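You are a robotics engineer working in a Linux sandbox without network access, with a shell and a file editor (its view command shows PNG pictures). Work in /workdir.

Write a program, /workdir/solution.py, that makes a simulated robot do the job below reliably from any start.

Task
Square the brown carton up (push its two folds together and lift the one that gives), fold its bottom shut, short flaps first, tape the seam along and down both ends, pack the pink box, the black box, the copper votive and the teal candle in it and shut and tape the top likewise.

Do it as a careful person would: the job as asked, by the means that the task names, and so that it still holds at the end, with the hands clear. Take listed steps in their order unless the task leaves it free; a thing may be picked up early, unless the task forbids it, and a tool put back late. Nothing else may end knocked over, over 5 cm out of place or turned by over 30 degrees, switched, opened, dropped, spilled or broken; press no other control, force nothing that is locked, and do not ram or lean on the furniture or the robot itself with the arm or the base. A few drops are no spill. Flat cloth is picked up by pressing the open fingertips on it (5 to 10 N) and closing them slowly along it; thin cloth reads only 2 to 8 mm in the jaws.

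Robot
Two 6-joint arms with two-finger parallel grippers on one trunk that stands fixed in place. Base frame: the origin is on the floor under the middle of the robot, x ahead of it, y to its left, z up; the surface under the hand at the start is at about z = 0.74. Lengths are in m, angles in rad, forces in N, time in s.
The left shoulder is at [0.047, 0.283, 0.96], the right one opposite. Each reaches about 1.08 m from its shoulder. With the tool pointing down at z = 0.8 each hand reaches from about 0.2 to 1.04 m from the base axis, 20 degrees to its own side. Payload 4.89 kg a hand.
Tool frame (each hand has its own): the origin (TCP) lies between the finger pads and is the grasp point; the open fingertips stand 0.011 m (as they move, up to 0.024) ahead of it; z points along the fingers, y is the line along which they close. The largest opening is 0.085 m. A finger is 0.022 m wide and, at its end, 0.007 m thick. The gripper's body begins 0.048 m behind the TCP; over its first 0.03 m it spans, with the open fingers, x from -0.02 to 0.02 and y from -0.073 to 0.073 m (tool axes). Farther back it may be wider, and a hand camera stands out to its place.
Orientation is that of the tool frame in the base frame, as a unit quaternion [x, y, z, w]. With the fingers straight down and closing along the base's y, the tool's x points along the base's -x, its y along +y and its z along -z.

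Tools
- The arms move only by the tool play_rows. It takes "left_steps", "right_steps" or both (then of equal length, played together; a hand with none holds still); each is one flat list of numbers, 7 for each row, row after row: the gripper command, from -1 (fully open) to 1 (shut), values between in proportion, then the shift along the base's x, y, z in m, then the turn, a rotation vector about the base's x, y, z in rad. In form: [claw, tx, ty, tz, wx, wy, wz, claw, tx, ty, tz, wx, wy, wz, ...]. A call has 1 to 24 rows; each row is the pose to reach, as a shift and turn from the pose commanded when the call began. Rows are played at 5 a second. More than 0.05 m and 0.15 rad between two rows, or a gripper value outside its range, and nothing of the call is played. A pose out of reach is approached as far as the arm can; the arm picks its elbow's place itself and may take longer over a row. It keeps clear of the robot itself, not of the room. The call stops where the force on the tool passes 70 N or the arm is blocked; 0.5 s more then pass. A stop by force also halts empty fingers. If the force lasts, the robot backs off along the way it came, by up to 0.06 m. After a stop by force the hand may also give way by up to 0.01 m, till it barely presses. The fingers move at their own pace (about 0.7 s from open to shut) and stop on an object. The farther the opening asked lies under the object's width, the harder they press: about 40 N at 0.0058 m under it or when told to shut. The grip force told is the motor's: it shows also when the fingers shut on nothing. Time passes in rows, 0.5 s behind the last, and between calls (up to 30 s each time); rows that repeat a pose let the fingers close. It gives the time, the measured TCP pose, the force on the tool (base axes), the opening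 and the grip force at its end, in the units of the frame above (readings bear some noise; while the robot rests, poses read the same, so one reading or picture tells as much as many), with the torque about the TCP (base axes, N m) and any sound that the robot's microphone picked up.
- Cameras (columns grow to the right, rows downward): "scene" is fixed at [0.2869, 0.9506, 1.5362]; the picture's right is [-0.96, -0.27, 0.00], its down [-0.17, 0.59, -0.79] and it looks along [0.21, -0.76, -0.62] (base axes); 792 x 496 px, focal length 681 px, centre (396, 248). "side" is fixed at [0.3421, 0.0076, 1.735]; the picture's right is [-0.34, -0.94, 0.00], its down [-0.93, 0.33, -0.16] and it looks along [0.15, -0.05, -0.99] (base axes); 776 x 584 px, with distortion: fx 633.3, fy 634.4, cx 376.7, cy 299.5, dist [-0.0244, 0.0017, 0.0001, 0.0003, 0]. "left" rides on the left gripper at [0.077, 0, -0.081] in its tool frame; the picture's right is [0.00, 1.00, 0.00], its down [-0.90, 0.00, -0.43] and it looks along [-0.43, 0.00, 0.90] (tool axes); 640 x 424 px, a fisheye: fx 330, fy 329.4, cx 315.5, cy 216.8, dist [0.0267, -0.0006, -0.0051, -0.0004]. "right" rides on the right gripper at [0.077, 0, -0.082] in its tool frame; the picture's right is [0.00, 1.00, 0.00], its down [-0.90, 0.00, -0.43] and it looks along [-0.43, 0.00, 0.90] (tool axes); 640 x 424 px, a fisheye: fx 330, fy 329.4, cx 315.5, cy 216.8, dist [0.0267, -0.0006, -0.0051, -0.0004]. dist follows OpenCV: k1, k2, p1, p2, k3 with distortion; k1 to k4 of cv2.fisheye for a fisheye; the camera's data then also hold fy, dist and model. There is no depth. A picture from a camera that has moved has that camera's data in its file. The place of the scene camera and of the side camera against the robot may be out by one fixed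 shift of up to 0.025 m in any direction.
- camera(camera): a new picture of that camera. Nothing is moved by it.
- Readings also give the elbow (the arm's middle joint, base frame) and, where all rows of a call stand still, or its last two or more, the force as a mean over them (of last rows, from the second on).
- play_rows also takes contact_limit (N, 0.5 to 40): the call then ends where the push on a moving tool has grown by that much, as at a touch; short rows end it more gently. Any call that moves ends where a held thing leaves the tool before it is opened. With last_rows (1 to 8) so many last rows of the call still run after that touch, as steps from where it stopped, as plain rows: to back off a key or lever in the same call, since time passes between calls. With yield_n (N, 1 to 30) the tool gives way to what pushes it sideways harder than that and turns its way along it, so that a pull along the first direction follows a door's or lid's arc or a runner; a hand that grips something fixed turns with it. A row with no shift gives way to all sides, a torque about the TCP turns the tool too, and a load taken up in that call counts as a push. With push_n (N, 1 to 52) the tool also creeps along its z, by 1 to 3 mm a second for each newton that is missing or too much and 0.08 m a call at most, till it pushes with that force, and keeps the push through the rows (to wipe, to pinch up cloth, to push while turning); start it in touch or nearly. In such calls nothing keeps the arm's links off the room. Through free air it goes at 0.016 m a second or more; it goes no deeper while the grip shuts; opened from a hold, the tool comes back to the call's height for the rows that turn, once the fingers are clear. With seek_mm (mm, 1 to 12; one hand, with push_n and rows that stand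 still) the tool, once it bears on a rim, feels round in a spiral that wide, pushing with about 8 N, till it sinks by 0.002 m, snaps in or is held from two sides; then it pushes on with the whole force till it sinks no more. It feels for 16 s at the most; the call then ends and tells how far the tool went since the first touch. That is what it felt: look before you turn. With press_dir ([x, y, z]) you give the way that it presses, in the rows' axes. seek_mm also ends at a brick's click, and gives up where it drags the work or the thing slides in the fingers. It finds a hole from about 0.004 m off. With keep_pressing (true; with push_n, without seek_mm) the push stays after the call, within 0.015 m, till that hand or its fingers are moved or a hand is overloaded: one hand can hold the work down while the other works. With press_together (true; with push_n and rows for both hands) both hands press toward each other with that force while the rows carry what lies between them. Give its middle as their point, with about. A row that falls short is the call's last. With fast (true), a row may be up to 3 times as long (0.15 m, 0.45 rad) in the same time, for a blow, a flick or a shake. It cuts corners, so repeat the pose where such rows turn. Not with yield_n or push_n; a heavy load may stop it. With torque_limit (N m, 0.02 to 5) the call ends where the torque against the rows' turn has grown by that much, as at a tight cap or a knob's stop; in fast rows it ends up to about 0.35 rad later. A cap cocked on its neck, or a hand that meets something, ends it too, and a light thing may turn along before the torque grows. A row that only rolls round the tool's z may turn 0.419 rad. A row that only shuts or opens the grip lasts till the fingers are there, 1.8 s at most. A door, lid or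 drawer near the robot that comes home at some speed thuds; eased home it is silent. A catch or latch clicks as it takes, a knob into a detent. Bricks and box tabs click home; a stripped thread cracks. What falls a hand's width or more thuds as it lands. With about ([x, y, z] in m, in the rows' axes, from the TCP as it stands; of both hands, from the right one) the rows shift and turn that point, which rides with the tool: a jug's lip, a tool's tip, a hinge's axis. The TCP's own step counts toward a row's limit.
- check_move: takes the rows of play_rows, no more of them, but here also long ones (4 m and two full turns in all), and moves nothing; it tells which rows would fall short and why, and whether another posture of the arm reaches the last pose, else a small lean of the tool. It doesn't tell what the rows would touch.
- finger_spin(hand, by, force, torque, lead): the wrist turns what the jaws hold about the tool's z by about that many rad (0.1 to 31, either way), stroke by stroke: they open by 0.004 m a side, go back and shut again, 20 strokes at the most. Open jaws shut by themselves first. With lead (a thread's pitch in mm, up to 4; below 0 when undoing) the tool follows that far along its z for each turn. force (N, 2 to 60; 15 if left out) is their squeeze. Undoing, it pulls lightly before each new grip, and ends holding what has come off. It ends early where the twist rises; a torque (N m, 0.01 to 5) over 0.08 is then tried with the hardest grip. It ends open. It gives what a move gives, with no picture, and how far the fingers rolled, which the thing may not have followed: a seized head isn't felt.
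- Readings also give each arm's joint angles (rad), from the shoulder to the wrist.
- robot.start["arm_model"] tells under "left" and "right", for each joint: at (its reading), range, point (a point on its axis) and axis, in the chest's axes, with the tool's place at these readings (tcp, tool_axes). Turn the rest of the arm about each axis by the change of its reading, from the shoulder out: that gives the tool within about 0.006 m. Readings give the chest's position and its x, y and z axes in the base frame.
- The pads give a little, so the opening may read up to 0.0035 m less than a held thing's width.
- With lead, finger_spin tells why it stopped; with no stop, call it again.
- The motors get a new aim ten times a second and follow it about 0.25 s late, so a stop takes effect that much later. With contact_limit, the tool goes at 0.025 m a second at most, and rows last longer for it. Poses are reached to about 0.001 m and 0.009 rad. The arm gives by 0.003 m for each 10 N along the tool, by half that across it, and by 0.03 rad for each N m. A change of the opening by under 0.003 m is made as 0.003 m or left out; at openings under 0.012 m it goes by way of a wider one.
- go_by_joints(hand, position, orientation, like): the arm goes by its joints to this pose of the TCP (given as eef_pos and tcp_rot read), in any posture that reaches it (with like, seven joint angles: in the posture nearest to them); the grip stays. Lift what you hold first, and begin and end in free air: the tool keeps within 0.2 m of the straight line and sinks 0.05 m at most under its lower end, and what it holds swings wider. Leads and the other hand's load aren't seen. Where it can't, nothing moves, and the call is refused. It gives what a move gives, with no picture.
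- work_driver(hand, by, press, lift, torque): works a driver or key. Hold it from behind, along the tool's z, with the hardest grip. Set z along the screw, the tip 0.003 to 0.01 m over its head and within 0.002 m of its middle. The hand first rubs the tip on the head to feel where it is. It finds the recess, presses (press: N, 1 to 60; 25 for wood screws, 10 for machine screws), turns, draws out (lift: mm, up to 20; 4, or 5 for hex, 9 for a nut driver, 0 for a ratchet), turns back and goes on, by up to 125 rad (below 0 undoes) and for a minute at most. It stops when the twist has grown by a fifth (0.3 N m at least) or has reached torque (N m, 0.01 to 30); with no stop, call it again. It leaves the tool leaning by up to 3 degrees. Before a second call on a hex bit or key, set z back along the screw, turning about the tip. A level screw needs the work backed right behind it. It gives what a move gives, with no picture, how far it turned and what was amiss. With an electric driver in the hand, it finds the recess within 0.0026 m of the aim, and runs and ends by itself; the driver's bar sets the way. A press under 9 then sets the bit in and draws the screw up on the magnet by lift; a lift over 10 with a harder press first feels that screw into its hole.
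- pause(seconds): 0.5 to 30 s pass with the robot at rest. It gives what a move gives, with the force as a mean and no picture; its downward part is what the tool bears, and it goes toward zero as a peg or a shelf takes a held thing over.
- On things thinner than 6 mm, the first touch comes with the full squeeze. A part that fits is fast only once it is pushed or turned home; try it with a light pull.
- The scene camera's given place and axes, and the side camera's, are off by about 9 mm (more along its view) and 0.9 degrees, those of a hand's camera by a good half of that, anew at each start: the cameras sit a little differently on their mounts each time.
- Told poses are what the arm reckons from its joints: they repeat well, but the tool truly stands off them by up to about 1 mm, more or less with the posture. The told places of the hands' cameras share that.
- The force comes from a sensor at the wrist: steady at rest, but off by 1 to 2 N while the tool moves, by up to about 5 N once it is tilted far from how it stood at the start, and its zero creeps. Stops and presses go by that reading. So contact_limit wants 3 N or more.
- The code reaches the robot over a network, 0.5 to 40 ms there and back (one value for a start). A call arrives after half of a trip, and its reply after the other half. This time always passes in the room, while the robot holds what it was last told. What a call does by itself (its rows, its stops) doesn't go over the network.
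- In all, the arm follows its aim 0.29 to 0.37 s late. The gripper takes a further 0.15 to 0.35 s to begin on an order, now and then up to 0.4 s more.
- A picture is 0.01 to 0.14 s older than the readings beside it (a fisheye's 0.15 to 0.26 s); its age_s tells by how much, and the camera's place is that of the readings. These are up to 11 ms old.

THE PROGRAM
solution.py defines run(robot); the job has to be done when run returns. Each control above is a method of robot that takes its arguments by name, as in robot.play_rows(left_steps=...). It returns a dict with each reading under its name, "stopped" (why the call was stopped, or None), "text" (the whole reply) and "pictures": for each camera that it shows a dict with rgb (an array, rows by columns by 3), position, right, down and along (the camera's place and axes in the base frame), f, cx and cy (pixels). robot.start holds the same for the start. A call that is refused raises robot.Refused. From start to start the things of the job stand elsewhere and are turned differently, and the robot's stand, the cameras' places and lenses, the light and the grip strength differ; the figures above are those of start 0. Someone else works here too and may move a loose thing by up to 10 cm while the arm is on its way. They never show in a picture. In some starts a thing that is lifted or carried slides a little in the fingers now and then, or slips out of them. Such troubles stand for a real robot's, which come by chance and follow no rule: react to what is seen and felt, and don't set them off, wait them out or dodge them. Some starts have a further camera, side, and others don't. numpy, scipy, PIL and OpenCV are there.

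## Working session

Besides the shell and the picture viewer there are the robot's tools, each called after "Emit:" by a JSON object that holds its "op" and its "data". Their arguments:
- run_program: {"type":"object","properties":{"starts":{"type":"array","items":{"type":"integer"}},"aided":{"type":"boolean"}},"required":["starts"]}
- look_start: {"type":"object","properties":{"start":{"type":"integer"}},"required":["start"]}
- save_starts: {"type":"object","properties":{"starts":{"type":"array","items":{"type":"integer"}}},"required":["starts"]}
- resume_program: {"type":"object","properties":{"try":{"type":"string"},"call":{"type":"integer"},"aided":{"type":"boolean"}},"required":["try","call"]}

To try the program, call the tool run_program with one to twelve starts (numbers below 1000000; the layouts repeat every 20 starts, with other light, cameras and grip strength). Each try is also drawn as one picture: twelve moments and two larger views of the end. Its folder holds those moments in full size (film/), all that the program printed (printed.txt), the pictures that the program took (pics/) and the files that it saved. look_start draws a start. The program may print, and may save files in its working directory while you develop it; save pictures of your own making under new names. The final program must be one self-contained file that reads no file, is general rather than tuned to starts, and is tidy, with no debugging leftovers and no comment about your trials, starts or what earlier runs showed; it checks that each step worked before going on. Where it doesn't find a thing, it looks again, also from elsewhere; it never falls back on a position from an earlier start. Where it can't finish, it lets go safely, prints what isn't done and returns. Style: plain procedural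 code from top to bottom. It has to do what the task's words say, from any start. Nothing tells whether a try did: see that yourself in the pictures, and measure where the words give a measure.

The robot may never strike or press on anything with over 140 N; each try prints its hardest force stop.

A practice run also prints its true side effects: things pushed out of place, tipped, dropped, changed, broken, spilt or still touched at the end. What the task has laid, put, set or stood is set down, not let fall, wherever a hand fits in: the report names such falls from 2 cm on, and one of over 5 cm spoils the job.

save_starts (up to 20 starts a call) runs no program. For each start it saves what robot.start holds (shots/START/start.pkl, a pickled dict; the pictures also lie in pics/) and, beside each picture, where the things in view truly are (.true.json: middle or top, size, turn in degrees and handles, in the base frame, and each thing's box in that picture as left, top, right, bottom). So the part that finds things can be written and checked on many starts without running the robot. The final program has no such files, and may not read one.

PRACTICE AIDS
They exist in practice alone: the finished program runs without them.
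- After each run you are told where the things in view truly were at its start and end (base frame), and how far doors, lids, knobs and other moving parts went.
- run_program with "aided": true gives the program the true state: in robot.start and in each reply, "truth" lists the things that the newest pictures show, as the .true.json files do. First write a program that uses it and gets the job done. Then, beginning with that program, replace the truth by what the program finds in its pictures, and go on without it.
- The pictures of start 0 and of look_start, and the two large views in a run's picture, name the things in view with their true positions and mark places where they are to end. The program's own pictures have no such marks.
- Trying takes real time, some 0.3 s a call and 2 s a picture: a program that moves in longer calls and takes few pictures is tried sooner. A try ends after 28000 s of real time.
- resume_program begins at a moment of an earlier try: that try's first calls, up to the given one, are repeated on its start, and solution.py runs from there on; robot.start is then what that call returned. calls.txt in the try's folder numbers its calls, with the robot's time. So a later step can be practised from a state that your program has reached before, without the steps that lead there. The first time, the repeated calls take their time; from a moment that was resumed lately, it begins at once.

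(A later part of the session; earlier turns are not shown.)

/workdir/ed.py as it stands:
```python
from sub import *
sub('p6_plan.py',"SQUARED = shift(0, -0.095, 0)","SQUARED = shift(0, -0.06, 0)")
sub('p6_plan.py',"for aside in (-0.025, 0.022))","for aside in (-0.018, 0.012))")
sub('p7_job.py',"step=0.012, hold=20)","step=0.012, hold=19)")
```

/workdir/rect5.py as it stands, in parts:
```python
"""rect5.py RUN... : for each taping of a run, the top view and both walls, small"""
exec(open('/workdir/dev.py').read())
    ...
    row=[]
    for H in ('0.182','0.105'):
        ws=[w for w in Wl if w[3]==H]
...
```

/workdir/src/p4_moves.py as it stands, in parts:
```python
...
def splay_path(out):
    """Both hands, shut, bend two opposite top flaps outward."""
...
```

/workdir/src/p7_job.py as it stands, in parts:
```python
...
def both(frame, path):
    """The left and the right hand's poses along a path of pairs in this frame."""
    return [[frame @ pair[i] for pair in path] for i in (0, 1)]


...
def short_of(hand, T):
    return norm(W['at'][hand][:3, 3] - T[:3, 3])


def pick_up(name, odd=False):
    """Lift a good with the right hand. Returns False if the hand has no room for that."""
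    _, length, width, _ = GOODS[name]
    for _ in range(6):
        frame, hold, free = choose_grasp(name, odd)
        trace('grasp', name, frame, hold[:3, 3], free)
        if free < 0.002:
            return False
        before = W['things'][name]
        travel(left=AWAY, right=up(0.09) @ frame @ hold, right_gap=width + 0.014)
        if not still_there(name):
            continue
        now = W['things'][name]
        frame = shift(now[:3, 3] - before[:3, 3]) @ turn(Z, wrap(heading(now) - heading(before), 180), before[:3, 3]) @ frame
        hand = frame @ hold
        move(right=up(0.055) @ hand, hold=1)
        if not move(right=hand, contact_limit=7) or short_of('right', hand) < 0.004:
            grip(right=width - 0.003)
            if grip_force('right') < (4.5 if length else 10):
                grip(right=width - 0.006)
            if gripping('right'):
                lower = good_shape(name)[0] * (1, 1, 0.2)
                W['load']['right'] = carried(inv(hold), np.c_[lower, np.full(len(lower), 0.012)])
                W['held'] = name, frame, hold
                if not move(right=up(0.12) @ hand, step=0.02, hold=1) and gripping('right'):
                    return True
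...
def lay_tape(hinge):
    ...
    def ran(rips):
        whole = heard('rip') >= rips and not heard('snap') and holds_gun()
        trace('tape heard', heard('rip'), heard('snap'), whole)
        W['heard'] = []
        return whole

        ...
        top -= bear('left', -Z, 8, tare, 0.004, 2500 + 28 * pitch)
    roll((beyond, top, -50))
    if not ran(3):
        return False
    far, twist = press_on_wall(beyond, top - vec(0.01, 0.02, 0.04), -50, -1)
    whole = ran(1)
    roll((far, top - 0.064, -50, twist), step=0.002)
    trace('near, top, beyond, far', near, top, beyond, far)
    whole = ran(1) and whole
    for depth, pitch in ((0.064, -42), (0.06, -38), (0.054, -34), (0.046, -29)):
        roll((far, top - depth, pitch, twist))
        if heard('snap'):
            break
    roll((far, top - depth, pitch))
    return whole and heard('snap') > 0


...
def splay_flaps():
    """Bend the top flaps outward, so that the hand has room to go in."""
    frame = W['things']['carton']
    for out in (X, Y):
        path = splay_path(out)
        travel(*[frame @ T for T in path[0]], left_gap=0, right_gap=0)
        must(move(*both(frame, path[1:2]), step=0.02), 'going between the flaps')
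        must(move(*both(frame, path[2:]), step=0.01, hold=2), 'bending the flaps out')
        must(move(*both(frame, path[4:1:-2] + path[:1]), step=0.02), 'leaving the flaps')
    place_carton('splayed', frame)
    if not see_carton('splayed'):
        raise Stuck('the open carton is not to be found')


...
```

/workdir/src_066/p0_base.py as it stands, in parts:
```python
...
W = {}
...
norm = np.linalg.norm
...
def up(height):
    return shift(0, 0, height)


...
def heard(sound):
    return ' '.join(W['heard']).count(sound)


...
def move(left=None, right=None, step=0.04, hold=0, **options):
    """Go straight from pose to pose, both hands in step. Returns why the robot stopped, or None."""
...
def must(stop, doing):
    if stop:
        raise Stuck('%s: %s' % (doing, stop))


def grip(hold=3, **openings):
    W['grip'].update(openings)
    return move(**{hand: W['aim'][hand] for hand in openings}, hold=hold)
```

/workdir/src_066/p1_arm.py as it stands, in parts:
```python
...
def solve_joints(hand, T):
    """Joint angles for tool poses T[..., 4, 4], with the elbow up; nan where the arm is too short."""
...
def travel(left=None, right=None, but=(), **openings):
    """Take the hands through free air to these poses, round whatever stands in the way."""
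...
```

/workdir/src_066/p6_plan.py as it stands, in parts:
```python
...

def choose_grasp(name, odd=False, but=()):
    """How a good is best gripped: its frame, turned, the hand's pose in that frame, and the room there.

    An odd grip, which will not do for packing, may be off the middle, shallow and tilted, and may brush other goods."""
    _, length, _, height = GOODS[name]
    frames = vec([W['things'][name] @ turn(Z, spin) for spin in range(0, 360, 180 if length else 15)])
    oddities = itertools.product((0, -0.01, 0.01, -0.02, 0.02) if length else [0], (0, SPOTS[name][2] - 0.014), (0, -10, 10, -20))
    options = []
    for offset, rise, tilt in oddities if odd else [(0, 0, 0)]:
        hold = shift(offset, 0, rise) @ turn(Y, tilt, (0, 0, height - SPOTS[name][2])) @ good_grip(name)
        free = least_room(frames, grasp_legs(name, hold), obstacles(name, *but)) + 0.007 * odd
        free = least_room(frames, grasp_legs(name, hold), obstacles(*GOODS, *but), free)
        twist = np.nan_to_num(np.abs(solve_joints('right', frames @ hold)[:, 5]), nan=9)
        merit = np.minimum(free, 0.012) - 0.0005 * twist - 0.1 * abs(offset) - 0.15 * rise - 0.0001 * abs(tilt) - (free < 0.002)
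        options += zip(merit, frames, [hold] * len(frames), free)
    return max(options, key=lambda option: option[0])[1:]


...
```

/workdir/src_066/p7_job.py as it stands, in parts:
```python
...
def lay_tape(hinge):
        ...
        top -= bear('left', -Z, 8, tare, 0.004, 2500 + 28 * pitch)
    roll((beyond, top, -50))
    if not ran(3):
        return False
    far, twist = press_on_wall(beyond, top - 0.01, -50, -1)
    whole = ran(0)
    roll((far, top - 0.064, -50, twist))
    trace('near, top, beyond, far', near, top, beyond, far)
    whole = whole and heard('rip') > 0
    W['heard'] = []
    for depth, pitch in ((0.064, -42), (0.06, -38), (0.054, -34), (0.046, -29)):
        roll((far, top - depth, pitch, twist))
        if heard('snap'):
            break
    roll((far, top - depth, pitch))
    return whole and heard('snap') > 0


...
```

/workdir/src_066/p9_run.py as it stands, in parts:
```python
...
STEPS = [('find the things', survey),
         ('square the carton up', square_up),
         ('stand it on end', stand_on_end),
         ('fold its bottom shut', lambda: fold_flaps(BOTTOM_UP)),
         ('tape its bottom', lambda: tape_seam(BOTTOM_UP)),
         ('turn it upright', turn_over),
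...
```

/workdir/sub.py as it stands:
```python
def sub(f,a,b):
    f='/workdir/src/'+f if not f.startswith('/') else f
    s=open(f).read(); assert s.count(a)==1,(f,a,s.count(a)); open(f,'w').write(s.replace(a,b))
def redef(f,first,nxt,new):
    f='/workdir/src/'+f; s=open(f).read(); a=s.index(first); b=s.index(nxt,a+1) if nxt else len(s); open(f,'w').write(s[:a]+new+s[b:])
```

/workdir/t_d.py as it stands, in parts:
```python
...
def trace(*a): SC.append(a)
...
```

```bash
cd /workdir && grep -h "rip.*snap\|snap.*rip" runs/06[12]_*/log.txt | sed 's/.*heard/heard/' | sort | uniq -c; grep -E "station|parking|splayed \[|grasp|open \[" runs/067_start311/log.txt | head -24 | cut -c1-150; python3 - <<'E'
import re
s=open('rect5.py').read()
open('rect6.py','w').write(s.replace("for H in ('0.182','0.105'):","for H in ('0.182',):"))
E
python3 rect6.py 067; python3 -c "
import cv2,numpy as np,glob
a=cv2.imread('v/a.png');f=sorted(glob.glob('runs/067_start311/pics/*right.png'))[-1];b=cv2.imread(f);print(a.shape,b.shape)
H=max(a.shape[0],b.shape[0]);p=lambda x:np.vstack([x,np.zeros((H-x.shape[0],x.shape[1],3),np.uint8)])
cv2.imwrite('v/a.png',np.hstack([p(a),p(b)]))"
```

```text
      1 heard: rip, snap
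     18 heard: rip, snap, rip
      1 heard: snap, rip
  16.2 station (0.440 -0.020 0.740 | 0.0) 45 place (0.474 0.184 0.740 | 18.0) ['pink box', 'teal candle']
  16.2 parking pink box (0.645 -0.065 0.740 | 30.0)
  16.2 grasp pink box (0.539 0.003 0.740 | -82.5) [0.001 0.    0.039] 0.035
  77.8 parking teal candle (0.795 -0.080 0.740 | 120.0)
  77.8 grasp teal candle (0.339 -0.114 0.740 | -150.0) [0.004 0.    0.063] 0.047
 164.9 parking black box (0.360 0.280 0.740 | 150.0)
 164.9 grasp black box (0.458 -0.079 0.740 | -111.9) [0.002 0.    0.031] 0.035
 505.2 open [ 0.442 -0.02  -1.668 -1.913  2.202  3.072 -0.034  0.603] 0.307 0.853
 531.8 splayed [  0.482  -0.019   0.748  -1.359 -11.867 -20.779 -22.889 -20.858] 0.287 0.879
 531.8 grasp pink box (0.645 -0.065 0.740 | 30.0) [0.001 0.    0.039] -0.01
 531.8 parking pink box (0.630 0.130 0.740 | 90.0)
 531.8 grasp pink box (0.645 -0.065 0.740 | 30.0) [0.005 0.    0.039] 0.009
 552.1 grasp pink box (0.644 -0.063 0.740 | 30.1) [0.005 0.    0.039] 0.009
 559.1 grasp pink box (0.644 -0.063 0.740 | 29.8) [0.005 0.    0.039] 0.009
 566.3 grasp pink box (0.644 -0.064 0.740 | 29.9) [0.005 0.    0.039] 0.009
 573.4 grasp pink box (0.644 -0.063 0.740 | 29.7) [0.005 0.    0.039] 0.009
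 580.4 grasp pink box (0.644 -0.064 0.740 | 29.8) [0.005 0.    0.039] 0.008
(550, 820, 3) (424, 640, 3)
```

View /workdir/v/a.png

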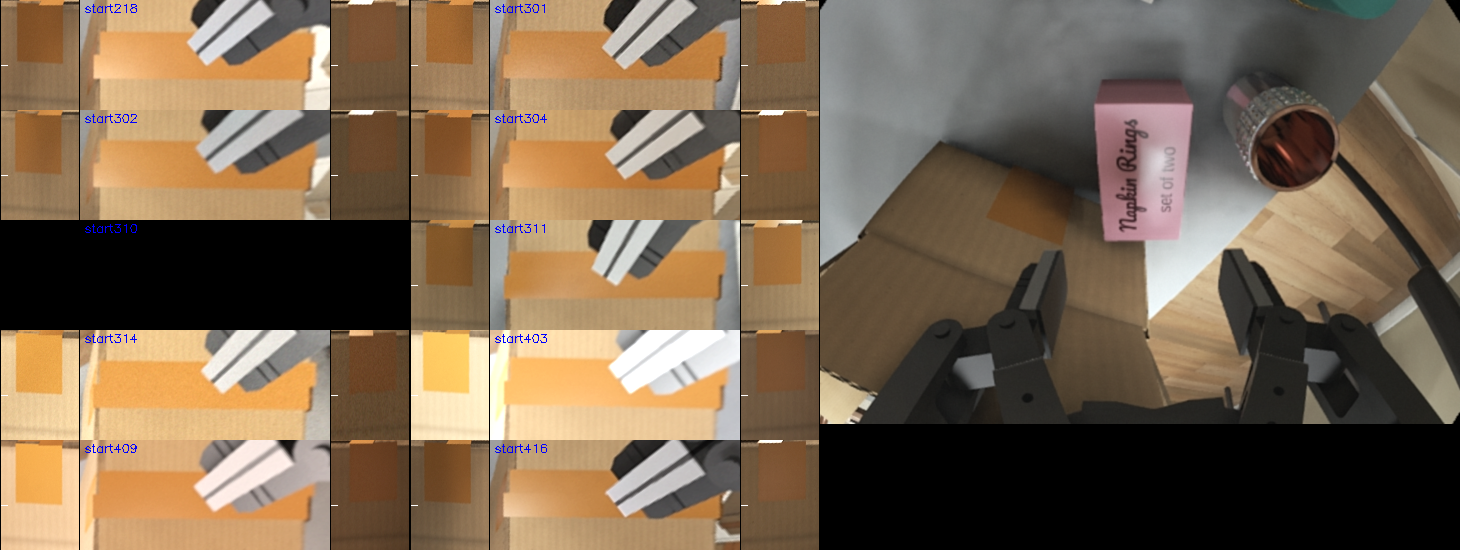

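```bash
cd /workdir && ./lg 067_start311 6 6 | cut -c1-170; for d in runs/06[127]_*; do echo -n "$(basename $d) "; python3 - $d <<'E'
import sys,re
L=open(sys.argv[1]+'/log.txt').read()
o=re.findall(r'\d open \[([^]]*)\]',L); s=re.findall(r'splayed \[([^]]*)\]',L)
if o and s:
    a=[float(x) for x in o[-1].split()]; b=[float(x) for x in s[0].split()]
    print('%.0f %.0f %.1f'%((b[0]-a[0])*1e3,(b[1]-a[1])*1e3,b[2]-a[2]),end='')
print(end=' | ')
E
done
```

```text
 505.2 ===== 6 spread its top flaps
 510.8 l[530,-2,976] F0,0,0 o0 r[354,-38,976] F0,1,0 o0
 512.0 l[530,-3,931] F0,0,0 o0 r[354,-37,932] F0,1,0 o0
 515.1 l[596,-4,918] F-3,-1,2 o0 r[287,-35,919] F0,2,3 o0
 517.2 l[529,-2,976] F0,0,0 o0 r[354,-37,977] F0,2,0 o0
 523.1 l[474,41,980] F0,0,0 o0 r[410,-80,980] F1,2,0 o0
 524.4 l[473,42,935] F0,0,0 o0 r[410,-81,934] F1,1,0 o0
 527.5 l[475,108,921] F-1,-5,1 o0 r[408,-147,922] F1,6,1 o0
 529.6 l[472,42,980] F0,0,-1 o0 r[410,-81,980] F0,2,-1 o0
 531.8 l[377,91,1129] F0,-1,0 o0 r[377,-129,1129] F0,1,-1 o0
531.8 pic 35 left [0.477,0.063,0.792] 0.0 90 bbf=90 btf=-20 fbf=90 ftf=-20 lbf=89 ltf=-22 lw=87 rtf=-17
531.8 pic 36 right
 531.8 splayed [ 0.482 -0.019 0.748 -1.359 -11.867 -20.779 -22.889 -20.858] 0.287 0.879
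061_start200 6 1 1.9 | 061_start203 0 4 1.3 | 061_start205 41 14 2.0 | 061_start207 1 -1 1.5 | 061_start208 4 4 1.4 | 061_start209 -2 0 1.1 | 061_start211 7 6 1.5 | 061_start213 2 2 1.5 | 061_start216 -1 -1 1.2 | 061_start218 -3 -0 1.6 | 062_start301 3 2 2.2 | 062_start302 1 3 1.5 | 062_start304  | 062_start306 0 2 1.3 | 062_start310 -1 0 1.3 | 062_start311  | 062_start312 1 -2 1.1 | 062_start314 0 1 1.2 | 062_start315 3 3 1.2 | 062_start317 -39 -11 2.1 | 062_start319 1 -2 1.6 | 067_start218 0 0 1.1 | 067_start301 0 1 1.8 | 067_start302 0 -3 1.2 | 067_start304 0 4 1.6 | 067_start310  | 067_start311 40 1 2.4 | 067_start314 0 0 1.1 | 067_start403 -1 8 1.6 | 067_start409 1 1 1.8 | 067_start416 3 9 1.3 | 
```

```bash
cd /workdir && python3 - <<'E'
from sub import *
sub('p7_job.py','''    whole = ran(1) and whole
''','''    whole = whole and heard('rip') > 0
    W['heard'] = []
''')
E
cat > e_s.py <<'E'


def splay_flaps():
    frame = W['things']['carton']
    for out in (X, Y):
        path = splay_path(out)
        travel(*[frame @ T for T in path[0]], left_gap=0, right_gap=0)
        must(move(*both(frame, path[1:2]), step=0.02), 'going between the flaps')
        for i in range(2, len(path)):
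            must(move(*both(frame, path[i:i + 1]), step=0.01), 'bending the flaps out')
        for i in (4, 2, 0):
            must(move(*both(frame, path[i:i + 1]), step=0.02), 'leaving the flaps')


STEPS[6] = ('splay', splay_flaps)
E
SPY=6 ./mk 6 067_start311 6; ./lg 062_start317 6 6 | cut -c1-170;  ./lg 061_start205 6 6 | cut -c1-170; ./lg 067_start302 6 6 | cut -c1-170
```

```text
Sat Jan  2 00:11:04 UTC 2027
resume 067_start311 call ['202', '505.2', 's', 'play_rows']
 391.1 ===== 6 spread its top flaps
 395.9 l[560,60,976] F1,0,0 o0 r[400,-22,976] F0,0,1 o0
 397.1 l[559,61,931] F1,0,0 o0 r[400,-22,931] F0,0,1 o0
 400.1 l[624,78,919] F0,0,3 o0 r[336,-38,919] F3,1,3 o0
 402.2 l[560,61,976] F1,0,0 o0 r[401,-22,976] F0,1,0 o0
 408.2 l[493,88,980] F1,0,0 o0 r[466,-48,979] F0,0,1 o0
 409.5 l[493,87,934] F1,0,0 o0 r[466,-48,935] F-1,1,1 o0
 412.5 l[476,150,921] F1,-4,2 o0 r[483,-112,922] F-2,5,2 o0
 414.5 l[493,87,979] F1,0,0 o0 r[466,-49,980] F0,0,0 o0
 417.0 l[416,130,1128] F1,0,0 o0 r[416,-90,1129] F0,1,0 o0
417.0 pic 32 left [0.415,0.086,0.793] 16.0 90 bbf=90 btf=-20 fbf=89 ftf=-19 lbf=89 ltf=-16 lw=87 rtf=-21
417.0 pic 33 right
 417.0 splayed [ 0.441 0.009 16.587 -1.791 -18.619 -18.373 -15.786 -19.965] 0.23 0.827
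 534.4 ===== 6 spread its top flaps
 539.5 l[583,49,976] F0,-1,0 o0 r[414,-11,976] F1,-1,0 o0
 540.7 l[584,49,932] F0,0,0 o0 r[415,-11,932] F0,-1,-1 o0
 543.8 l[650,57,918] F-2,-1,1 o0 r[348,-19,918] F1,-1,1 o0
 545.8 l[585,49,976] F1,-1,-1 o0 r[415,-11,976] F0,-1,-2 o0
 550.0 l[522,85,980] F0,-2,-1 o0 r[477,-47,980] F-1,0,-1 o0
 551.2 l[521,84,935] F0,-1,0 o0 r[476,-47,934] F-1,-1,-1 o0
 554.3 l[513,149,921] F0,-7,1 o0 r[484,-112,922] F-1,4,0 o0
 556.3 l[521,85,979] F0,-2,-1 o0 r[477,-46,980] F0,-1,-2 o0
 558.6 l[436,128,1129] F1,-1,-1 o0 r[436,-91,1128] F0,0,-2 o0
558.6 pic 46 left [0.525,0.114,0.792] 8.0 90 bbf=90 btf=-22 fbf=90 ftf=-17 lbf=89 ltf=-22 lw=87 rtf=-18
558.6 pic 47 right
 558.6 splayed [ 0.54 0.033 8.699 -1.801 -12.935 -17.526 -22.915 -22.736] 0.281 0.817
 381.8 ===== 6 spread its top flaps
 386.7 l[580,102,976] F0,1,-1 o0 r[422,18,976] F0,0,1 o0
 387.9 l[580,104,932] F0,0,0 o0 r[422,18,930] F1,0,0 o0
 391.0 l[644,121,918] F-4,-1,0 o0 r[359,1,918] F3,1,2 o0
 393.0 l[580,104,977] F0,1,-1 o0 r[422,18,976] F-1,0,1 o0
 398.9 l[514,129,980] F0,0,0 o0 r[488,-8,980] F0,-1,0 o0
 400.1 l[513,129,935] F0,0,0 o0 r[489,-7,934] F0,0,1 o0
 403.2 l[495,192,922] F2,-4,2 o0 r[506,-70,921] F-1,5,3 o0
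 405.2 l[513,129,980] F0,0,0 o0 r[489,-7,979] F0,0,0 o0
 407.7 l[437,171,1129] F0,0,0 o0 r[437,-48,1128] F0,0,1 o0
407.7 pic 32 left [0.473,0.134,0.792] 16.0 90 bbf=90 btf=-19 fbf=90 ftf=-21 lbf=89 ltf=-20 lw=87 rtf=-21
407.7 pic 33 right
 407.7 splayed [ 0.501 0.058 16.586 -1.764 -16.985 -20.284 -20.789 -19.118] 0.349 0.817
```

```bash
cd /workdir && EXP=e_s.py SPY=6 ./mk 6 067_start311 6
```

```text
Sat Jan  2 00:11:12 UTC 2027
resume 067_start311 call ['202', '505.2', 's', 'play_rows']
```

Emit:
{"op": "resume_program", "data": {"try": "067_start311", "call": 202, "aided": true}}

```text
start 311: the program ran to its end; ended at 538 s after 41 calls; force stops 0; side effects: none; picture: runs/068_start311/film.png
truly, at the start (base frame, m): brown carton middle [0.36, 0.323, 0.742], turned -80.0 degrees; pink box middle [0.538, 0.002, 0.763], turned -83.0 degrees; brown carton inside top [0.316, 0.315, 0.823], turned -80.0 degrees; black box middle [0.457, -0.081, 0.757], turned -113.0 degrees; copper votive middle [0.708, -0.117, 0.771], turned 37.0 degrees; teal candle middle [0.337, -0.116, 0.773], turned -37.0 degrees; red tape gun middle [0.46, 0.55, 0.769], turned 12.0 degrees; brown carton right top flap middle [0.478, 0.155, 0.745], turned to -0.0 degrees (shut 90.0, open 0.0); video lamp switch middle [0.7, -0.352, 1.033], slid to 0.008 (shut 0.0, open 0.008); brown carton back top flap middle [0.477, 0.181, 0.751], turned to 0.0 degrees (shut 90.0, open 0.0); brown carton right wall middle [0.392, 0.14, 0.745], turned to 2.0 degrees (shut 90.0, open 0.0); carton leaflet middle [0.79, 0.198, 0.873], turned -81.0 degrees; brown carton back wall middle [0.387, 0.165, 0.751], turned to 178.0 degrees (shut 90.0, open 0.0); brown carton left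 top flap middle [0.442, 0.362, 0.748], turned to 0.0 degrees (shut 90.0, open 0.0); brown carton front top flap middle [0.45, 0.338, 0.742], turned to 0.0 degrees (shut 90.0, open 0.0); brown carton right bottom flap middle [0.305, 0.125, 0.745], turned to -0.0 degrees (shut 90.0, open 0.0)
truly, at the end (base frame, m): brown carton middle [0.482, 0.063, 0.792], turned 0.0 degrees; pink box middle [0.647, -0.065, 0.763], turned 30.0 degrees; brown carton inside top [0.482, -0.018, 0.748], turned 0.0 degrees; black box middle [0.36, 0.279, 0.757], turned 150.0 degrees; copper votive middle [0.708, -0.117, 0.771], turned 37.0 degrees; teal candle middle [0.796, -0.082, 0.773], turned -127.0 degrees; brown carton front top flap middle [0.482, 0.077, 0.881], turned to -20.0 degrees (shut 90.0, open 0.0); brown carton left top flap middle [0.363, -0.019, 0.877], turned to -21.7 degrees (shut 90.0, open 0.0); brown carton back top flap middle [0.488, -0.114, 0.881], turned to -20.3 degrees (shut 90.0, open 0.0); brown carton right top flap middle [0.603, -0.018, 0.878], turned to -16.7 degrees (shut 90.0, open 0.0); brown carton left wall middle [0.378, -0.019, 0.792], turned to 87.7 degrees (shut 90.0, open 0.0); brown carton back wall middle [0.488, -0.1, 0.792], turned to 92.3 degrees (shut 90.0, open 0.0); brown carton right wall middle [0.592, -0.019, 0.792], turned to 87.7 degrees (shut 90.0, open 0.0); brown carton front bottom flap middle [0.482, 0.023, 0.742], turned to 90.1 degrees (shut 90.0, open 0.0); brown carton left bottom flap middle [0.419, -0.017, 0.745], turned to 89.8 degrees (shut 90.0, open 0.0); brown carton back bottom flap middle [0.488, -0.06, 0.742], turned to 90.1 degrees (shut 90.0, open 0.0)
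truly, parts that move: brown carton right top flap turns from 90 (shut) to 0 (open) degrees: -0 at the start, -39.7 to -0 on the way, -16.7 at the end; video lamp switch slides from 0 (shut) to 8 (open) mm: 8 at the start, 8 to 8 on the way, 8 at the end; brown carton back top flap turns from 90 (shut) to 0 (open) degrees: 0 at the start, -46.3 to 2.1 on the way, -20.3 at the end; brown carton right wall turns from 90 (shut) to 0 (open) degrees: 2 at the start, 2 to 135 on the way, 87.7 at the end; brown carton back wall turns from 90 (shut) to 0 (open) degrees: 178 at the start, 45 to 178 on the way, 92.3 at the end; brown carton left top flap turns from 90 (shut) to 0 (open) degrees: 0 at the start, -48.3 to 0.1 on the way, -21.7 at the end; brown carton front top flap turns from 90 (shut) to 0 (open) degrees: 0 at the start, -45.7 to 2 on the way, -20 at the end; brown carton right bottom flap turns from 90 (shut) to 0 (open) degrees: -0 at the start, -0.3 to 92.3 on the way, 89.8 at the end
done 6 t=538
```

```bash
cd /workdir && ./lg '068*' 6 6 | cut -c1-190
```

```text
 505.2 ===== 6 splay
 509.9 l[530,-2,976] F1,0,0 o0 r[354,-37,976] F0,1,0 o0 >> [0.44,0.062,0.792] -2.0 90 bbf=90 btf=1 ftf=1 lbf=89 lw=87 rbf=89
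 511.3 l[529,-2,931] F1,0,1 o0 r[354,-37,932] F-1,1,0 o0
 512.4 l[541,-2,931] F-1,0,0 o0 r[342,-37,931] F0,2,0 o0 >> [0.441,0.062,0.792] -2.0 90 btf=1 fbf=90 ftf=1 lbf=89 ltf=-2 lw=87 rbf=89 rtf=-3
 513.5 l[554,-3,932] F-3,-1,0 o0 r[328,-37,933] F3,2,0 o0 >> [0.442,0.062,0.794] -3.0 90 btf=1 fbf=90 ftf=1 lbf=89 ltf=-12 lw=87 rbf=89 rtf=-11
 514.7 l[568,-3,930] F-5,-1,0 o0 r[315,-36,931] F4,2,0 o0 >> [0.448,0.063,0.793] -3.0 90 btf=1 fbf=90 ftf=1 lbf=89 ltf=-25 lw=87 rbf=89 rtf=-19
 515.8 l[582,-4,925] F-4,0,0 o0 r[300,-35,927] F3,2,1 o0 >> [0.452,0.063,0.792] -4.0 90 btf=1 fbf=90 ftf=1 lbf=89 ltf=-39 lw=87 rbf=89 rtf=-27
 517.0 l[595,-4,918] F-3,0,2 o0 r[287,-35,919] F1,1,3 o0 >> [0.454,0.063,0.792] -4.0 90 btf=1 fbf=90 ftf=1 lbf=89 ltf=-48 lw=87 rbf=89 rtf=-39
 518.1 l[569,-3,930] F1,0,0 o0 r[313,-35,932] F-1,2,3 o0 >> [0.464,0.063,0.792] -4.0 90 btf=1 fbf=90 ftf=1 lbf=89 ltf=-32 lw=87 rbf=89 rtf=-16
 519.3 l[541,-2,931] F1,0,0 o0 r[341,-36,934] F-3,1,6 o0 >> [0.489,0.063,0.792] -4.0 90 bbf=90 btf=1 fbf=90 ftf=1 ltf=-30 lw=87 rbf=89 rtf=-16
 520.6 l[529,-2,976] F1,0,-1 o0 r[354,-37,977] F0,1,0 o0 >> [0.489,0.063,0.792] -4.0 90 btf=1 fbf=90 ftf=1 lbf=89 ltf=-21 lw=87 rbf=89 rtf=-16
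 527.1 l[472,42,980] F1,0,0 o0 r[409,-81,980] F0,2,-1 o0 >> [0.489,0.063,0.792] -4.0 90 bbf=90 btf=1 fbf=90 ftf=1 lbf=89 ltf=-21 lw=87 rtf=-16
 528.4 l[474,42,934] F0,0,0 o0 r[410,-81,934] F0,1,0 o0
 529.6 l[474,54,934] F-1,-2,0 o0 r[410,-93,935] F1,3,0 o0 >> [0.485,0.061,0.792] -2.0 90 bbf=90 btf=-2 fbf=90 ftf=-2 lbf=89 ltf=-21 lw=87 rtf=-16
 530.7 l[474,67,935] F-2,-4,-1 o0 r[410,-106,936] F2,5,-1 o0 >> [0.483,0.061,0.793] -2.0 90 bbf=90 btf=-11 fbf=90 ftf=-11 lbf=89 ltf=-21 lw=87 rtf=-16
 531.9 l[474,81,934] F-1,-5,0 o0 r[409,-120,934] F2,6,-1 o0 >> [0.482,0.063,0.793] -1.0 90 bbf=90 btf=-23 fbf=90 ftf=-22 lbf=89 ltf=-21 lw=87 rtf=-16
 533.0 l[475,95,929] F-1,-6,0 o0 r[409,-134,930] F2,7,1 o0 >> [0.482,0.063,0.792] 0.0 90 bbf=90 btf=-34 fbf=90 ftf=-33 lbf=89 ltf=-21 lw=87 rtf=-16
 534.2 l[476,108,921] F-1,-5,2 o0 r[408,-147,921] F1,6,1 o0 >> [0.482,0.063,0.792] 0.0 90 bbf=90 btf=-46 fbf=90 ftf=-45 lbf=89 ltf=-21 lw=87 rtf=-16
 535.3 l[475,83,934] F0,0,0 o0 r[409,-121,934] F1,2,0 o0 >> [0.482,0.063,0.792] 0.0 90 bbf=90 btf=-24 fbf=90 ftf=-23 lbf=89 ltf=-21 lw=87 rtf=-16
 536.4 l[475,55,934] F0,0,-1 o0 r[410,-93,935] F1,1,0 o0 >> [0.482,0.063,0.792] 0.0 90 bbf=90 btf=-20 fbf=90 ftf=-20 lbf=89 ltf=-21 lw=87 rtf=-16
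 537.8 l[474,42,980] F0,0,-1 o0 r[410,-81,980] F1,1,-1 o0
```

```bash
cd /workdir && ./lg 067_start310 4 4 -q | grep -E "wall|tape|slide|heard|@|shut|near" | cut -c1-120; ./lg 067_start416 4 4 | grep -m1 -A22 "tape heard [456]" | cut -c1-130
```

```text
 263.4 ===== 4 tape its bottom
 309.4 wall -0.12 11 5.596 0
 311.3 wall -0.12 11 4.5 0
 311.3 tape did not catch
 326.6 wall -0.12 8 6.811 0
 328.5 l[200,-49,1069] F-3,0,-1 o25g22 r[468,12,944] F1,0,11 o60g3 heard: rip
 328.5 wall -0.12 8 5.629 1
 331.7 l[226,-43,1126] F2,1,-1 o22g21 heard: rip
 334.9 tape heard 1 0 True
 346.6 tape heard 0 0 False G [13. -1. 0.] -5.9 -0.5 
 348.5 l[350,-15,1226] F2,0,-1 o22g21 heard: snap G [13. -1. -1.] -7.4 -0.1 
 357.5 slide 0.02
 372.3 bottom shut [ 0.406 -0.003 12.912 1.895 90. 90. 90. 90. ] 0.523 0.891
 418.3 wall -0.119 11 5.262 0
 420.2 l[208,-49,1072] F-3,0,-2 o27g22 heard: rip
 420.2 wall -0.119 11 4.648 1
 423.4 l[233,-43,1128] F2,1,0 o22g21 heard: rip
 426.4 tape heard 1 0 True
 433.1 tape heard 0 0 False G [11. -1. -2.] -5.5 -0.5 
 435.1 l[352,-16,1224] F2,1,-1 o22g20 heard: snap G [11. -0. -7.] -11.2 -0.1 
 443.3 slide 0.016
 448.9 l[396,522,769] F1,-1,-3 o22g20 r[467,13,947] F0,-1,5 o60g2 @ 1 (left hand): TOUCH
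 458.8 bottom shut [ 0.405 -0.003 12.571 2.944 90. 89.997 90. 89.968] 0.5 0.893
 512.1 wall -0.117 11 4.273 0
 514.0 l[211,-46,1072] F-2,0,-1 o27g22 r[469,13,945] F0,0,12 o61g4 heard: rip
 514.0 wall -0.117 11 3.948 1
 517.2 l[234,-41,1130] F2,0,-1 o22g21 r[468,13,944] F-4,0,13 o61g3 heard: rip
 520.2 tape heard 1 0 True
 521.6 l[282,-30,1138] F1,1,9 o22g21 heard: rip
 523.7 l[314,-23,1140] F0,1,11 o22g20 heard: rip
 527.0 l[351,-15,1141] F0,0,7 o22g21 heard: rip
 527.0 tape heard 3 0 True
 535.3 l[409,-2,1140] F1,1,7 o22g20 r[397,-84,944] F-2,-2,19 o0 heard: rip
 538.7 l[498,18,1136] F1,0,7 o22g21 heard: rip,rip
 542.8 l[560,32,1117] F1,0,6 o22g21 heard: rip
 548.0 l[617,44,1085] F1,0,5 o22g21 heard: rip
 552.1 l[666,56,1081] F2,0,-1 o22g21 heard: rip
 552.1 tape heard 6 0 True
 568.3 l[652,54,1062] F6,0,0 o26g22 heard: rip
 569.5 wall 0.124 11 3.406 1
 571.4 l[652,53,1041] F6,1,1 o27g22 heard: rip
 571.4 wall 0.124 11 4.23 2
 571.4 tape heard 2 0 True
 574.8 near,top,beyond,far -0.117 0.01 0.14 0.124
 574.8 tape heard 0 0 False
 576.8 l[631,48,1034] F6,1,-1 o27g22 heard: snap G [13. -5. 2.] 0.9 -4.1 
 589.5 slide 0.028
 595.0 l[389,521,772] F1,0,-1 o22g20 r[398,-84,944] F1,-2,2 o0 @ 1 (left hand): TOUCH
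 604.6 bottom shut [ 0.407 -0.003 13.068 2.185 90. 90. 90. 89.983] 0.502 0.881
 657.1 wall -0.119 11 6.102 0
 658.9 wall -0.119 11 5.613 0
 658.9 tape did not catch
 676.1 wall -0.12 11 5.231 0
 678.0 l[203,-50,1069] F-2,0,-1 o27g22 r[398,-85,944] F0,-1,19 o0 heard: rip
 678.0 wall -0.12 11 4.811 1
 681.2 l[229,-44,1127] F1,1,-2 o22g18 heard: rip
 684.4 tape heard 1 0 True
 695.0 l[410,-2,1145] F0,-1,14 o22g18 heard: snap
 698.4 l[500,18,1140] F1,1,9 o22g19 heard: rip
 704.9 l[562,33,1118] F1,1,6 o23g20 heard: rip
 710.2 l[618,46,1084] F2,1,4 o23g21 heard: rip
 714.5 l[667,57,1079] F2,0,0 o23g20 heard: rip
 714.5 tape heard 4 1 False G [13. -4. 3.] -3.1 -2.7 
 717.0 l[710,68,1164] F2,0,-2 o23g20 heard: snap G [14. 0. -3.] -8.0 0.3 
 725.1 slide 0.02
 740.0 bottom shut [ 0.408 -0.003 13.04 2.063 90. 90. 90. 90. ] 0.515 0.869
 STEPS[4] = ('tape its bottom',lambda: checked(BOTTOM_UP))
 tape_seam(hinge)
 File "solution.py",line 1975,in tape_seam
 raise Stuck('the tape does not hold')
<run_path>.Stuck: the tape does not hold
 279.7 tape heard 6 0 True
 280.9 l[675,73,1074] F0,0,-5 o22g20 
 282.2 l[672,73,1075] F0,0,-5 o22g19 
 283.5 l[669,71,1074] F0,1,-4 o22g20 
 284.7 l[666,70,1074] F0,1,-5 o22g20 
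 286.0 l[663,69,1075] F0,0,-5 o22g20 
 287.3 l[661,68,1074] F1,1,-5 o22g20 
 288.5 l[659,68,1074] F2,1,-5 o22g20 
 290.0 l[659,68,1064] F2,2,-4 o23g21 
 291.2 
 292.5 
 293.8 l[659,68,1064] F3,1,-4 o25g21 
 295.1 heard: rip
 296.3 l[659,68,1064] F3,1,-5 o28g20 
 296.3 wall 0.121 11 3.346 1
 298.2 l[659,68,1045] F2,1,-5 o28g21 
 298.2 wall 0.121 11 2.657 1
 298.2 tape heard 1 0 True
 301.6 l[659,69,1021] F3,2,-5 o28g21 
 301.6 near,top,beyond,far -0.119 0.012 0.139 0.121
 301.6 tape heard 0 0 False
 303.7 l[639,62,1038] F8,3,-1 o28g21 heard: snap
 305.2 l[638,59,1036] F-1,1,-4 o25g20  G [16. -8. 5.] 3.9 -7.0 
```

```bash
cd /workdir && ./lg 067_start310 4 4 | awk '($1>=263 && $1<=349) || ($1>=420 && $1<=436) || ($1>=684 && $1<=700)' | cut -c1-110; grep -ho "o2[2-3]g[0-9]*" runs/067_start416/log.txt | sort | uniq -c | sort -rn | head -3
```

```text
 263.4 ===== 4 tape its bottom
 263.4 gun slant 10 [0.02]
 268.1 l[381,518,879] F0,-1,0 o60 r[466,12,944] F-2,-1,12 o60g3
268.1 pic 21 left [0.389,0.081,0.871] -168.0 90 bbf=90 fbf=90 ftf=1 lbf=90 lw=87 rbf=90
 268.1 gun [ 0.438 0.551 13.58 ] 0.861 0.744
 268.1 doubted []
 269.6 l[384,520,814] F0,-1,0 o60 
 272.0 l[391,522,769] F0,-1,1 o60 
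 274.2 l[391,522,769] F1,-1,1 o22g9 
 276.7 l[391,521,838] F0,0,-2 o22g9 
 278.3 
 281.2 l[392,522,939] F0,0,-5 o22g21 
 286.4 l[360,175,1087] F2,1,-1 o22g21 
 289.1 l[374,106,1088] F2,3,0 o22g21 
 290.3 l[369,131,1148] F2,0,-2 o22g21  G [ 5. -0. 1.] -0.1 -0.4 
290.3 pic 22 left [0.389,0.08,0.871] -168.0 90 bbf=90 fbf=90 ftf=1 lbf=90 lw=87 rbf=90 G [ 5. -0. 1.] -0.1 -0.
290.3 pic 23 left
 295.1 l[183,-51,1111] F2,2,0 o22g22 
 297.1 l[195,-49,1054] F1,1,0 o22g22 
 298.4 l[198,-49,1053] F2,1,0 o22g22 
 299.6 l[202,-48,1054] F1,2,0 o22g22 
 300.8 l[205,-47,1053] F1,2,-1 o22g22 
 302.1 l[208,-47,1053] F-1,1,0 o22g22 
 303.3 l[207,-47,1054] F-3,0,0 o22g22 r[467,12,945] F0,0,12 o61g3
 304.5 
 305.8 l[206,-47,1053] F-3,0,0 o24g22 
 307.0 
 308.2 
 309.4 l[206,-47,1054] F-4,0,0 o27g21 
 309.4 wall -0.12 11 5.596 0
 311.3 l[207,-47,1071] F-3,0,-1 o27g22 r[468,12,944] F2,0,11 o61g3
 311.3 wall -0.12 11 4.5 0
 311.3 tape did not catch
 312.9 l[193,-50,1072] F2,2,-1 o22g22 
 314.3 l[188,-51,1050] F3,2,0 o22g21 
 315.6 l[192,-51,1050] F2,2,0 o22g21 
 316.8 l[195,-50,1050] F2,2,-1 o22g21 
 318.0 
 319.3 l[199,-49,1051] F2,1,0 o22g22 
 320.5 l[201,-48,1050] F0,0,0 o22g21 
 321.7 l[200,-49,1050] F-2,0,0 o22g21 
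 322.9 
 324.2 
 325.4 l[200,-49,1050] F-3,0,1 o24g22 
 326.6 
 326.6 wall -0.12 8 6.811 0
 328.5 l[200,-49,1069] F-3,0,-1 o25g22 heard: rip
 328.5 wall -0.12 8 5.629 1
 331.7 l[226,-43,1126] F2,1,-1 o22g21 heard: rip
 334.9 l[278,-31,1143] F1,1,2 o22g21 
 334.9 tape heard 1 0 True
 336.4 l[276,-31,1142] F-1,0,19 o22g21 
 337.6 l[277,-31,1142] F0,0,14 o22g21 
 338.8 l[278,-32,1142] F1,1,8 o22g21 
 340.1 l[277,-32,1142] F1,1,10 o22g21 
 342.1 l[314,-23,1143] F0,0,14 o22g21 
 343.3 l[314,-23,1144] F1,1,8 o22g22 
 344.5 l[314,-23,1143] F2,0,10 o22g21 
 346.6 l[350,-15,1145] F0,0,12 o22g21 
 346.6 tape heard 0 0 False G [13. -1. 0.] -5.9 -0.5 
346.6 pic 24 left [0.39,0.08,0.871] -167.0 90 bbf=90 fbf=90 ftf=1 lbf=90 lw=87 rbf=90
 348.5 l[350,-15,1226] F2,0,-1 o22g21 heard: snap
 420.2 l[208,-49,1072] F-3,0,-2 o27g22 heard: rip
 420.2 wall -0.119 11 4.648 1
 423.4 l[233,-43,1128] F2,1,0 o22g21 heard: rip
 426.4 l[280,-32,1142] F2,1,0 o22g21 
 426.4 tape heard 1 0 True
 427.9 l[279,-32,1140] F0,0,15 o22g21 
 429.1 l[279,-32,1140] F2,0,8 o22g20 
 431.1 l[315,-24,1142] F2,0,8 o22g20 
 433.1 l[351,-16,1142] F1,1,7 o22g21 
 433.1 tape heard 0 0 False G [11. -1. -2.] -5.5 -0.5 
433.1 pic 31 left
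 435.1 l[352,-16,1224] F2,1,-1 o22g20 heard: snap
 684.4 l[280,-33,1144] F1,1,5 o22g18 
 684.4 tape heard 1 0 True
 685.8 l[279,-32,1141] F0,-1,19 o22g19 
 687.1 l[280,-33,1141] F2,0,12 o22g19 
 689.1 l[316,-24,1144] F0,-1,16 o22g18 
 690.3 l[316,-24,1144] F1,-1,12 o22g18 
 692.4 l[352,-16,1145] F1,0,13 o22g18 
 695.0 l[410,-2,1145] F0,-1,14 o22g18 heard: snap
 698.4 l[500,18,1140] F1,1,9 o22g19 heard: rip
 699.7 l[500,19,1140] F2,0,15 o22g20 
    180 o22g20
     70 o22g21
     14 o23g21
```

```bash
cd /workdir && python3 - <<'E'
from sub import *
sub('p7_job.py',"must(move(*both(frame, path[4:1:-2] + path[:1]), step=0.02), 'leaving the flaps')",
"must(move(*both(frame, [up(height) @ path[4] for height in (0.03, 0.05)]), step=0.015), 'leaving the flaps')")
sub('p6_plan.py','''def choose_grasp(name, odd=False, but=()):''','''def choose_grasp(name, odd=False, but=(), blocked=()):''')
sub('p6_plan.py','''    An odd grip, which will not do for packing, may be off the middle, shallow and tilted, and may brush other goods."""''',
'''    An odd grip, which will not do for packing, may be off the middle, shallow and tilted, and may brush other goods.
    Poses like those in which the hand was blocked are left out."""''')
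sub('p6_plan.py','''        twist = np.nan_to_num(np.abs(solve_joints('right', frames @ hold)''','''        for T in blocked:
            free[norm((frames @ hold - T) @ (0.075, 0, -0.1, 1), axis=1) < 0.015] = -1
        twist = np.nan_to_num(np.abs(solve_joints('right', frames @ hold)''')
sub('p7_job.py','''    for _ in range(6):
        frame, hold, free = choose_grasp(name, odd)
        trace('grasp', name, frame, hold[:3, 3], free)
        if free < 0.002:
''','''    blocked = []
    for _ in range(8):
        frame, hold, free = choose_grasp(name, odd, blocked=blocked)
        trace('grasp', name, frame, hold[:3, 3], free)
        if free < 0.002 or len(blocked) > 2:
''')
sub('p7_job.py','''        if not move(right=hand, contact_limit=7) or short_of('right', hand) < 0.004:
            grip(right=width - 0.003)''','''        if move(right=hand, contact_limit=7) and short_of('right', hand) > 0.004:
            blocked.append(hand)
        else:
            grip(right=width - 0.003)''')
E
cat > e_q.py <<'E'


_clear = clear_gun


def clear_gun():
    _clear()
    raise SystemExit
E
EXP=e_q.py SPY=4 ./mk 4 067_start310 4
```

```text
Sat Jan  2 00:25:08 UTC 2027
resume 067_start310 call ['100', '263.4', 's', 'play_rows']
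```

Emit:
{"op": "resume_program", "data": {"try": "067_start310", "call": 100, "aided": true}}

```text
start 310: the program ran to its end; ended at 349 s after 96 calls; force stops 0; side effects: carton back bottom is still touched; carton front bottom is still touched; tape gun is still touched; picture: runs/069_start310/film.png
truly, at the start (base frame, m): brown carton middle [0.456, 0.314, 0.742], turned -94.0 degrees; pink box middle [0.517, -0.006, 0.763], turned 13.0 degrees; brown carton inside top [0.412, 0.317, 0.823], turned -94.0 degrees; black box middle [0.648, -0.021, 0.757], turned 14.0 degrees; copper votive middle [0.474, -0.113, 0.771], turned 135.0 degrees; teal candle middle [0.39, -0.036, 0.773], turned 108.0 degrees; red tape gun middle [0.437, 0.551, 0.769], turned 13.0 degrees; video lamp switch middle [0.7, -0.352, 1.033], slid to 0.008 (shut 0.0, open 0.008); brown carton right top flap middle [0.53, 0.123, 0.745], turned to -0.0 degrees (shut 90.0, open 0.0); brown carton back top flap middle [0.536, 0.148, 0.751], turned to 0.0 degrees (shut 90.0, open 0.0); brown carton right wall middle [0.443, 0.129, 0.745], turned to 2.0 degrees (shut 90.0, open 0.0); brown carton left top flap middle [0.545, 0.332, 0.748], turned to 0.0 degrees (shut 90.0, open 0.0); brown carton back wall middle [0.445, 0.154, 0.751], turned to 178.0 degrees (shut 90.0, open 0.0); brown carton left wall middle [0.458, 0.339, 0.748], turned to 2.0 degrees (shut 90.0, open 0.0); brown carton front top flap middle [0.547, 0.307, 0.742], turned to 0.0 degrees (shut 90.0, open 0.0); carton leaflet middle [0.758, 0.256, 0.873], turned -83.0 degrees
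truly, at the end (base frame, m): brown carton middle [0.39, 0.08, 0.871], turned -167.0 degrees; pink box middle [0.764, -0.033, 0.763], turned -60.0 degrees; brown carton inside top [0.408, 0.001, 0.916], turned -167.0 degrees; black box middle [0.648, -0.021, 0.757], turned 14.0 degrees; copper votive middle [0.689, -0.124, 0.771], turned 90.0 degrees; teal candle middle [0.586, -0.124, 0.773], turned -102.0 degrees; brown carton left bottom flap middle [0.469, 0.016, 0.918], turned to 90.0 degrees (shut 90.0, open 0.0); brown carton front bottom flap middle [0.399, 0.041, 0.922], turned to 90.3 degrees (shut 90.0, open 0.0); brown carton back bottom flap middle [0.411, -0.041, 0.922], turned to 90.3 degrees (shut 90.0, open 0.0); brown carton left wall middle [0.509, 0.023, 0.871], turned to 87.6 degrees (shut 90.0, open 0.0); red tape gun middle [0.329, -0.02, 1.163], turned -113.0 degrees; brown carton back wall middle [0.42, -0.081, 0.871], turned to 92.4 degrees (shut 90.0, open 0.0); brown carton right bottom flap middle [0.341, -0.016, 0.918], turned to 90.0 degrees (shut 90.0, open 0.0); brown carton left top flap middle [0.509, 0.023, 0.784], turned to -0.0 degrees (shut 90.0, open 0.0); brown carton right wall middle [0.301, -0.024, 0.871], turned to 87.6 degrees (shut 90.0, open 0.0); brown carton front top flap middle [0.39, 0.079, 0.78], turned to 1.4 degrees (shut 90.0, open 0.0)
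truly, parts that move: video lamp switch slides from 0 (shut) to 8 (open) mm: 8 at the start, 8 to 8 on the way, 8 at the end; brown carton right top flap turns from 90 (shut) to 0 (open) degrees: -0 at the start, -0 to -0 on the way, -0 at the end; brown carton back top flap turns from 90 (shut) to 0 (open) degrees: 0 at the start, 0 to 1.6 on the way, 1 at the end; brown carton right wall turns from 90 (shut) to 0 (open) degrees: 2 at the start, 2 to 135 on the way, 87.6 at the end; brown carton left top flap turns from 90 (shut) to 0 (open) degrees: 0 at the start, 0 to 0 on the way, -0 at the end; brown carton back wall turns from 90 (shut) to 0 (open) degrees: 178 at the start, 45 to 178 on the way, 92.4 at the end; brown carton left wall turns from 90 (shut) to 0 (open) degrees: 2 at the start, 2 to 135 on the way, 87.6 at the end; brown carton front top flap turns from 90 (shut) to 0 (open) degrees: 0 at the start, 0 to 1.6 on the way, 1.4 at the end
FAILED 4 tape its bottom SystemExit() t=349
```

```bash
cd /workdir && ./lg '069*' 4 4 | sed 's/>>.*//' | cut -c1-130 | sed -n '9,90p'
```

```text
 274.4 l[391,521,769] F1,-1,1 o22g9 
 277.5 l[391,522,837] F1,-1,-3 o22g9  G [ 6. 0. -4.] -7.1 0.5 
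 279.2  G [ 6. 0. -2.] -6.5 0.4 
 281.4 l[391,522,938] F0,0,-4 o22g22  G [ 7. -0. -7.] -12.3 -0.0 
 285.9 l[359,175,1088] F2,2,-1 o22g21  G [ 7. -0. -7.] -11.9 -0.2 
 288.4 l[375,107,1088] F2,2,0 o22g21  G [ 5. -1. 2.] 0.1 -0.7 
 289.8 l[369,131,1147] F1,2,-1 o22g22  G [ 5. -1. 1.] 0.2 -0.4  G [ 5. -1. 1.] 0.2 -0.4 
289.8 pic 11 left
 294.6 l[184,-51,1110] F2,2,0 o22g22  G [ 7. -1. -5.] -9.6 -0.2 
 296.6 l[195,-49,1054] F2,2,0 o22g21  G [ 8. -0. -5.] -9.3 -0.1 
 297.9 l[198,-48,1054] F1,2,0 o22g21  G [ 8. -1. -5.] -8.8 -0.2 
 299.2  G [ 7. -1. -5.] -9.5 -0.1 
 300.4 l[201,-48,1054] F2,1,0 o22g22  G [ 7. -1. -6.] -9.4 -0.0 
 301.7 l[204,-47,1054] F1,1,0 o22g22  G [ 7. -1. -5.] -9.3 -0.1 
 303.0 l[206,-46,1053] F0,1,0 o22g22  G [ 7. -0. -6.] -9.8 0.3 
 304.3 l[205,-47,1054] F-2,1,0 o22g22  G [ 7. 0. -5.] -9.4 0.6 
 305.5 r[467,12,945] F0,0,12 o60g3 G [ 7. 1. -5.] -9.2 1.7 
 306.8  G [ 7. 3. -4.] -8.8 3.5  
 308.1 l[204,-47,1054] F-3,0,0 o24g22  G [ 6. 4. -4.] -8.7 3.6  
 309.3  G [ 5. 6. -4.] -7.9 6.0 
 310.6 l[204,-47,1054] F-4,0,-1 o26g22  G [ 5. 9. -3.] -7.4 8.6 
 310.6 wall -0.122 11 7.028 0
 312.5 l[204,-47,1072] F-2,0,-1 o26g22 r[468,12,945] F1,0,11 o60g3 G [ 5. 9. -4.] -7.7 8.6 
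 312.5 wall -0.122 11 4.674 0
 312.5 tape did not catch
 314.8 l[193,-49,1073] F3,1,-1 o22g22  G [11. -0. -3.] -7.3 0.3 
 316.2 l[189,-50,1051] F3,1,0 o22g22  G [10. -0. -3.] -7.5 0.2 
 317.5 l[192,-50,1051] F2,2,0 o22g22  G [11. -1. -3.] -7.6 -0.3 
 318.8 l[195,-49,1051] F1,1,0 o22g22  G [10. -0. -3.] -7.5 0.2 
 320.1  G [10. -1. -3.] -7.6 0.2 
 321.3 l[198,-48,1051] F2,1,0 o22g22  G [10. -0. -3.] -7.5 0.3 
 322.6 l[200,-48,1051] F1,1,0 o22g22  G [10. 0. -3.] -7.5 0.1 
 323.9  G [11. -1. -3.] -7.0 -0.3 
 325.1 l[199,-48,1051] F-2,0,0 o22g22  G [10. 0. -3.] -6.9 0.9 
 326.4  G [ 9. 2. -2.] -6.9 2.1 
 327.7  G [10. 3. -2.] -6.4 3.3 
 329.0 l[199,-48,1050] F-3,0,0 o24g22  G [ 9. 5. -2.] -6.8 4.6 
 330.3  G [ 8. 8. -2.] -6.5 6.9 
 330.3 wall -0.121 8 6.442 0
 332.1 l[199,-48,1069] F-3,1,-1 o25g22 heard: rip G [ 8. 7. -2.] -6.5 6.5 
 332.1 wall -0.121 8 5.934 1
 335.4 l[225,-42,1128] F2,1,-1 o22g22 heard: rip G [12. 0. -2.] -6.6 0.3  
 338.7 l[277,-31,1143] F2,1,-1 o22g22  G [13. -0. -2.] -7.0 0.1  
 338.7 tape heard 1 0 True
 340.2 l[276,-31,1141] F0,1,18 o22g22  G [12. -1. -0.] -5.5 -0.5 
 341.5 l[276,-31,1142] F2,1,9 o22g22  G [12. -1. -1.] -6.2 -0.5 
 343.5 l[314,-22,1143] F1,2,10 o22g21  G [12. -1. -1.] -5.6 -0.3 
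 344.8 l[314,-23,1144] F1,1,7 o22g22  G [12. -1. -1.] -5.9 -0.9 
 346.9 l[350,-15,1144] F0,1,9 o22g22  G [13. -1. -0.] -5.7 -0.5 
 346.9 tape heard 0 0 False
 348.8 l[350,-15,1226] F2,1,-1 o22g22 heard: snap G [13. -2. -0.] -6.1 -0.9 
 348.8 Traceback (most recent call last):
 File "solution.py",line 2138,in run
 step()
 File "solution.py",line 2034,in <lambda>
 ('tape its bottom',lambda: tape_seam(BOTTOM_UP)),
 File "solution.py",line 1974,in tape_seam
 clear_gun()
 File "solution.py",line 2156,in clear_gun
 raise SystemExit
SystemExit
 G [13. -2. -0.] -6.1 -0.9  G [13. -2. -0.] -6.1 -0.9 
```

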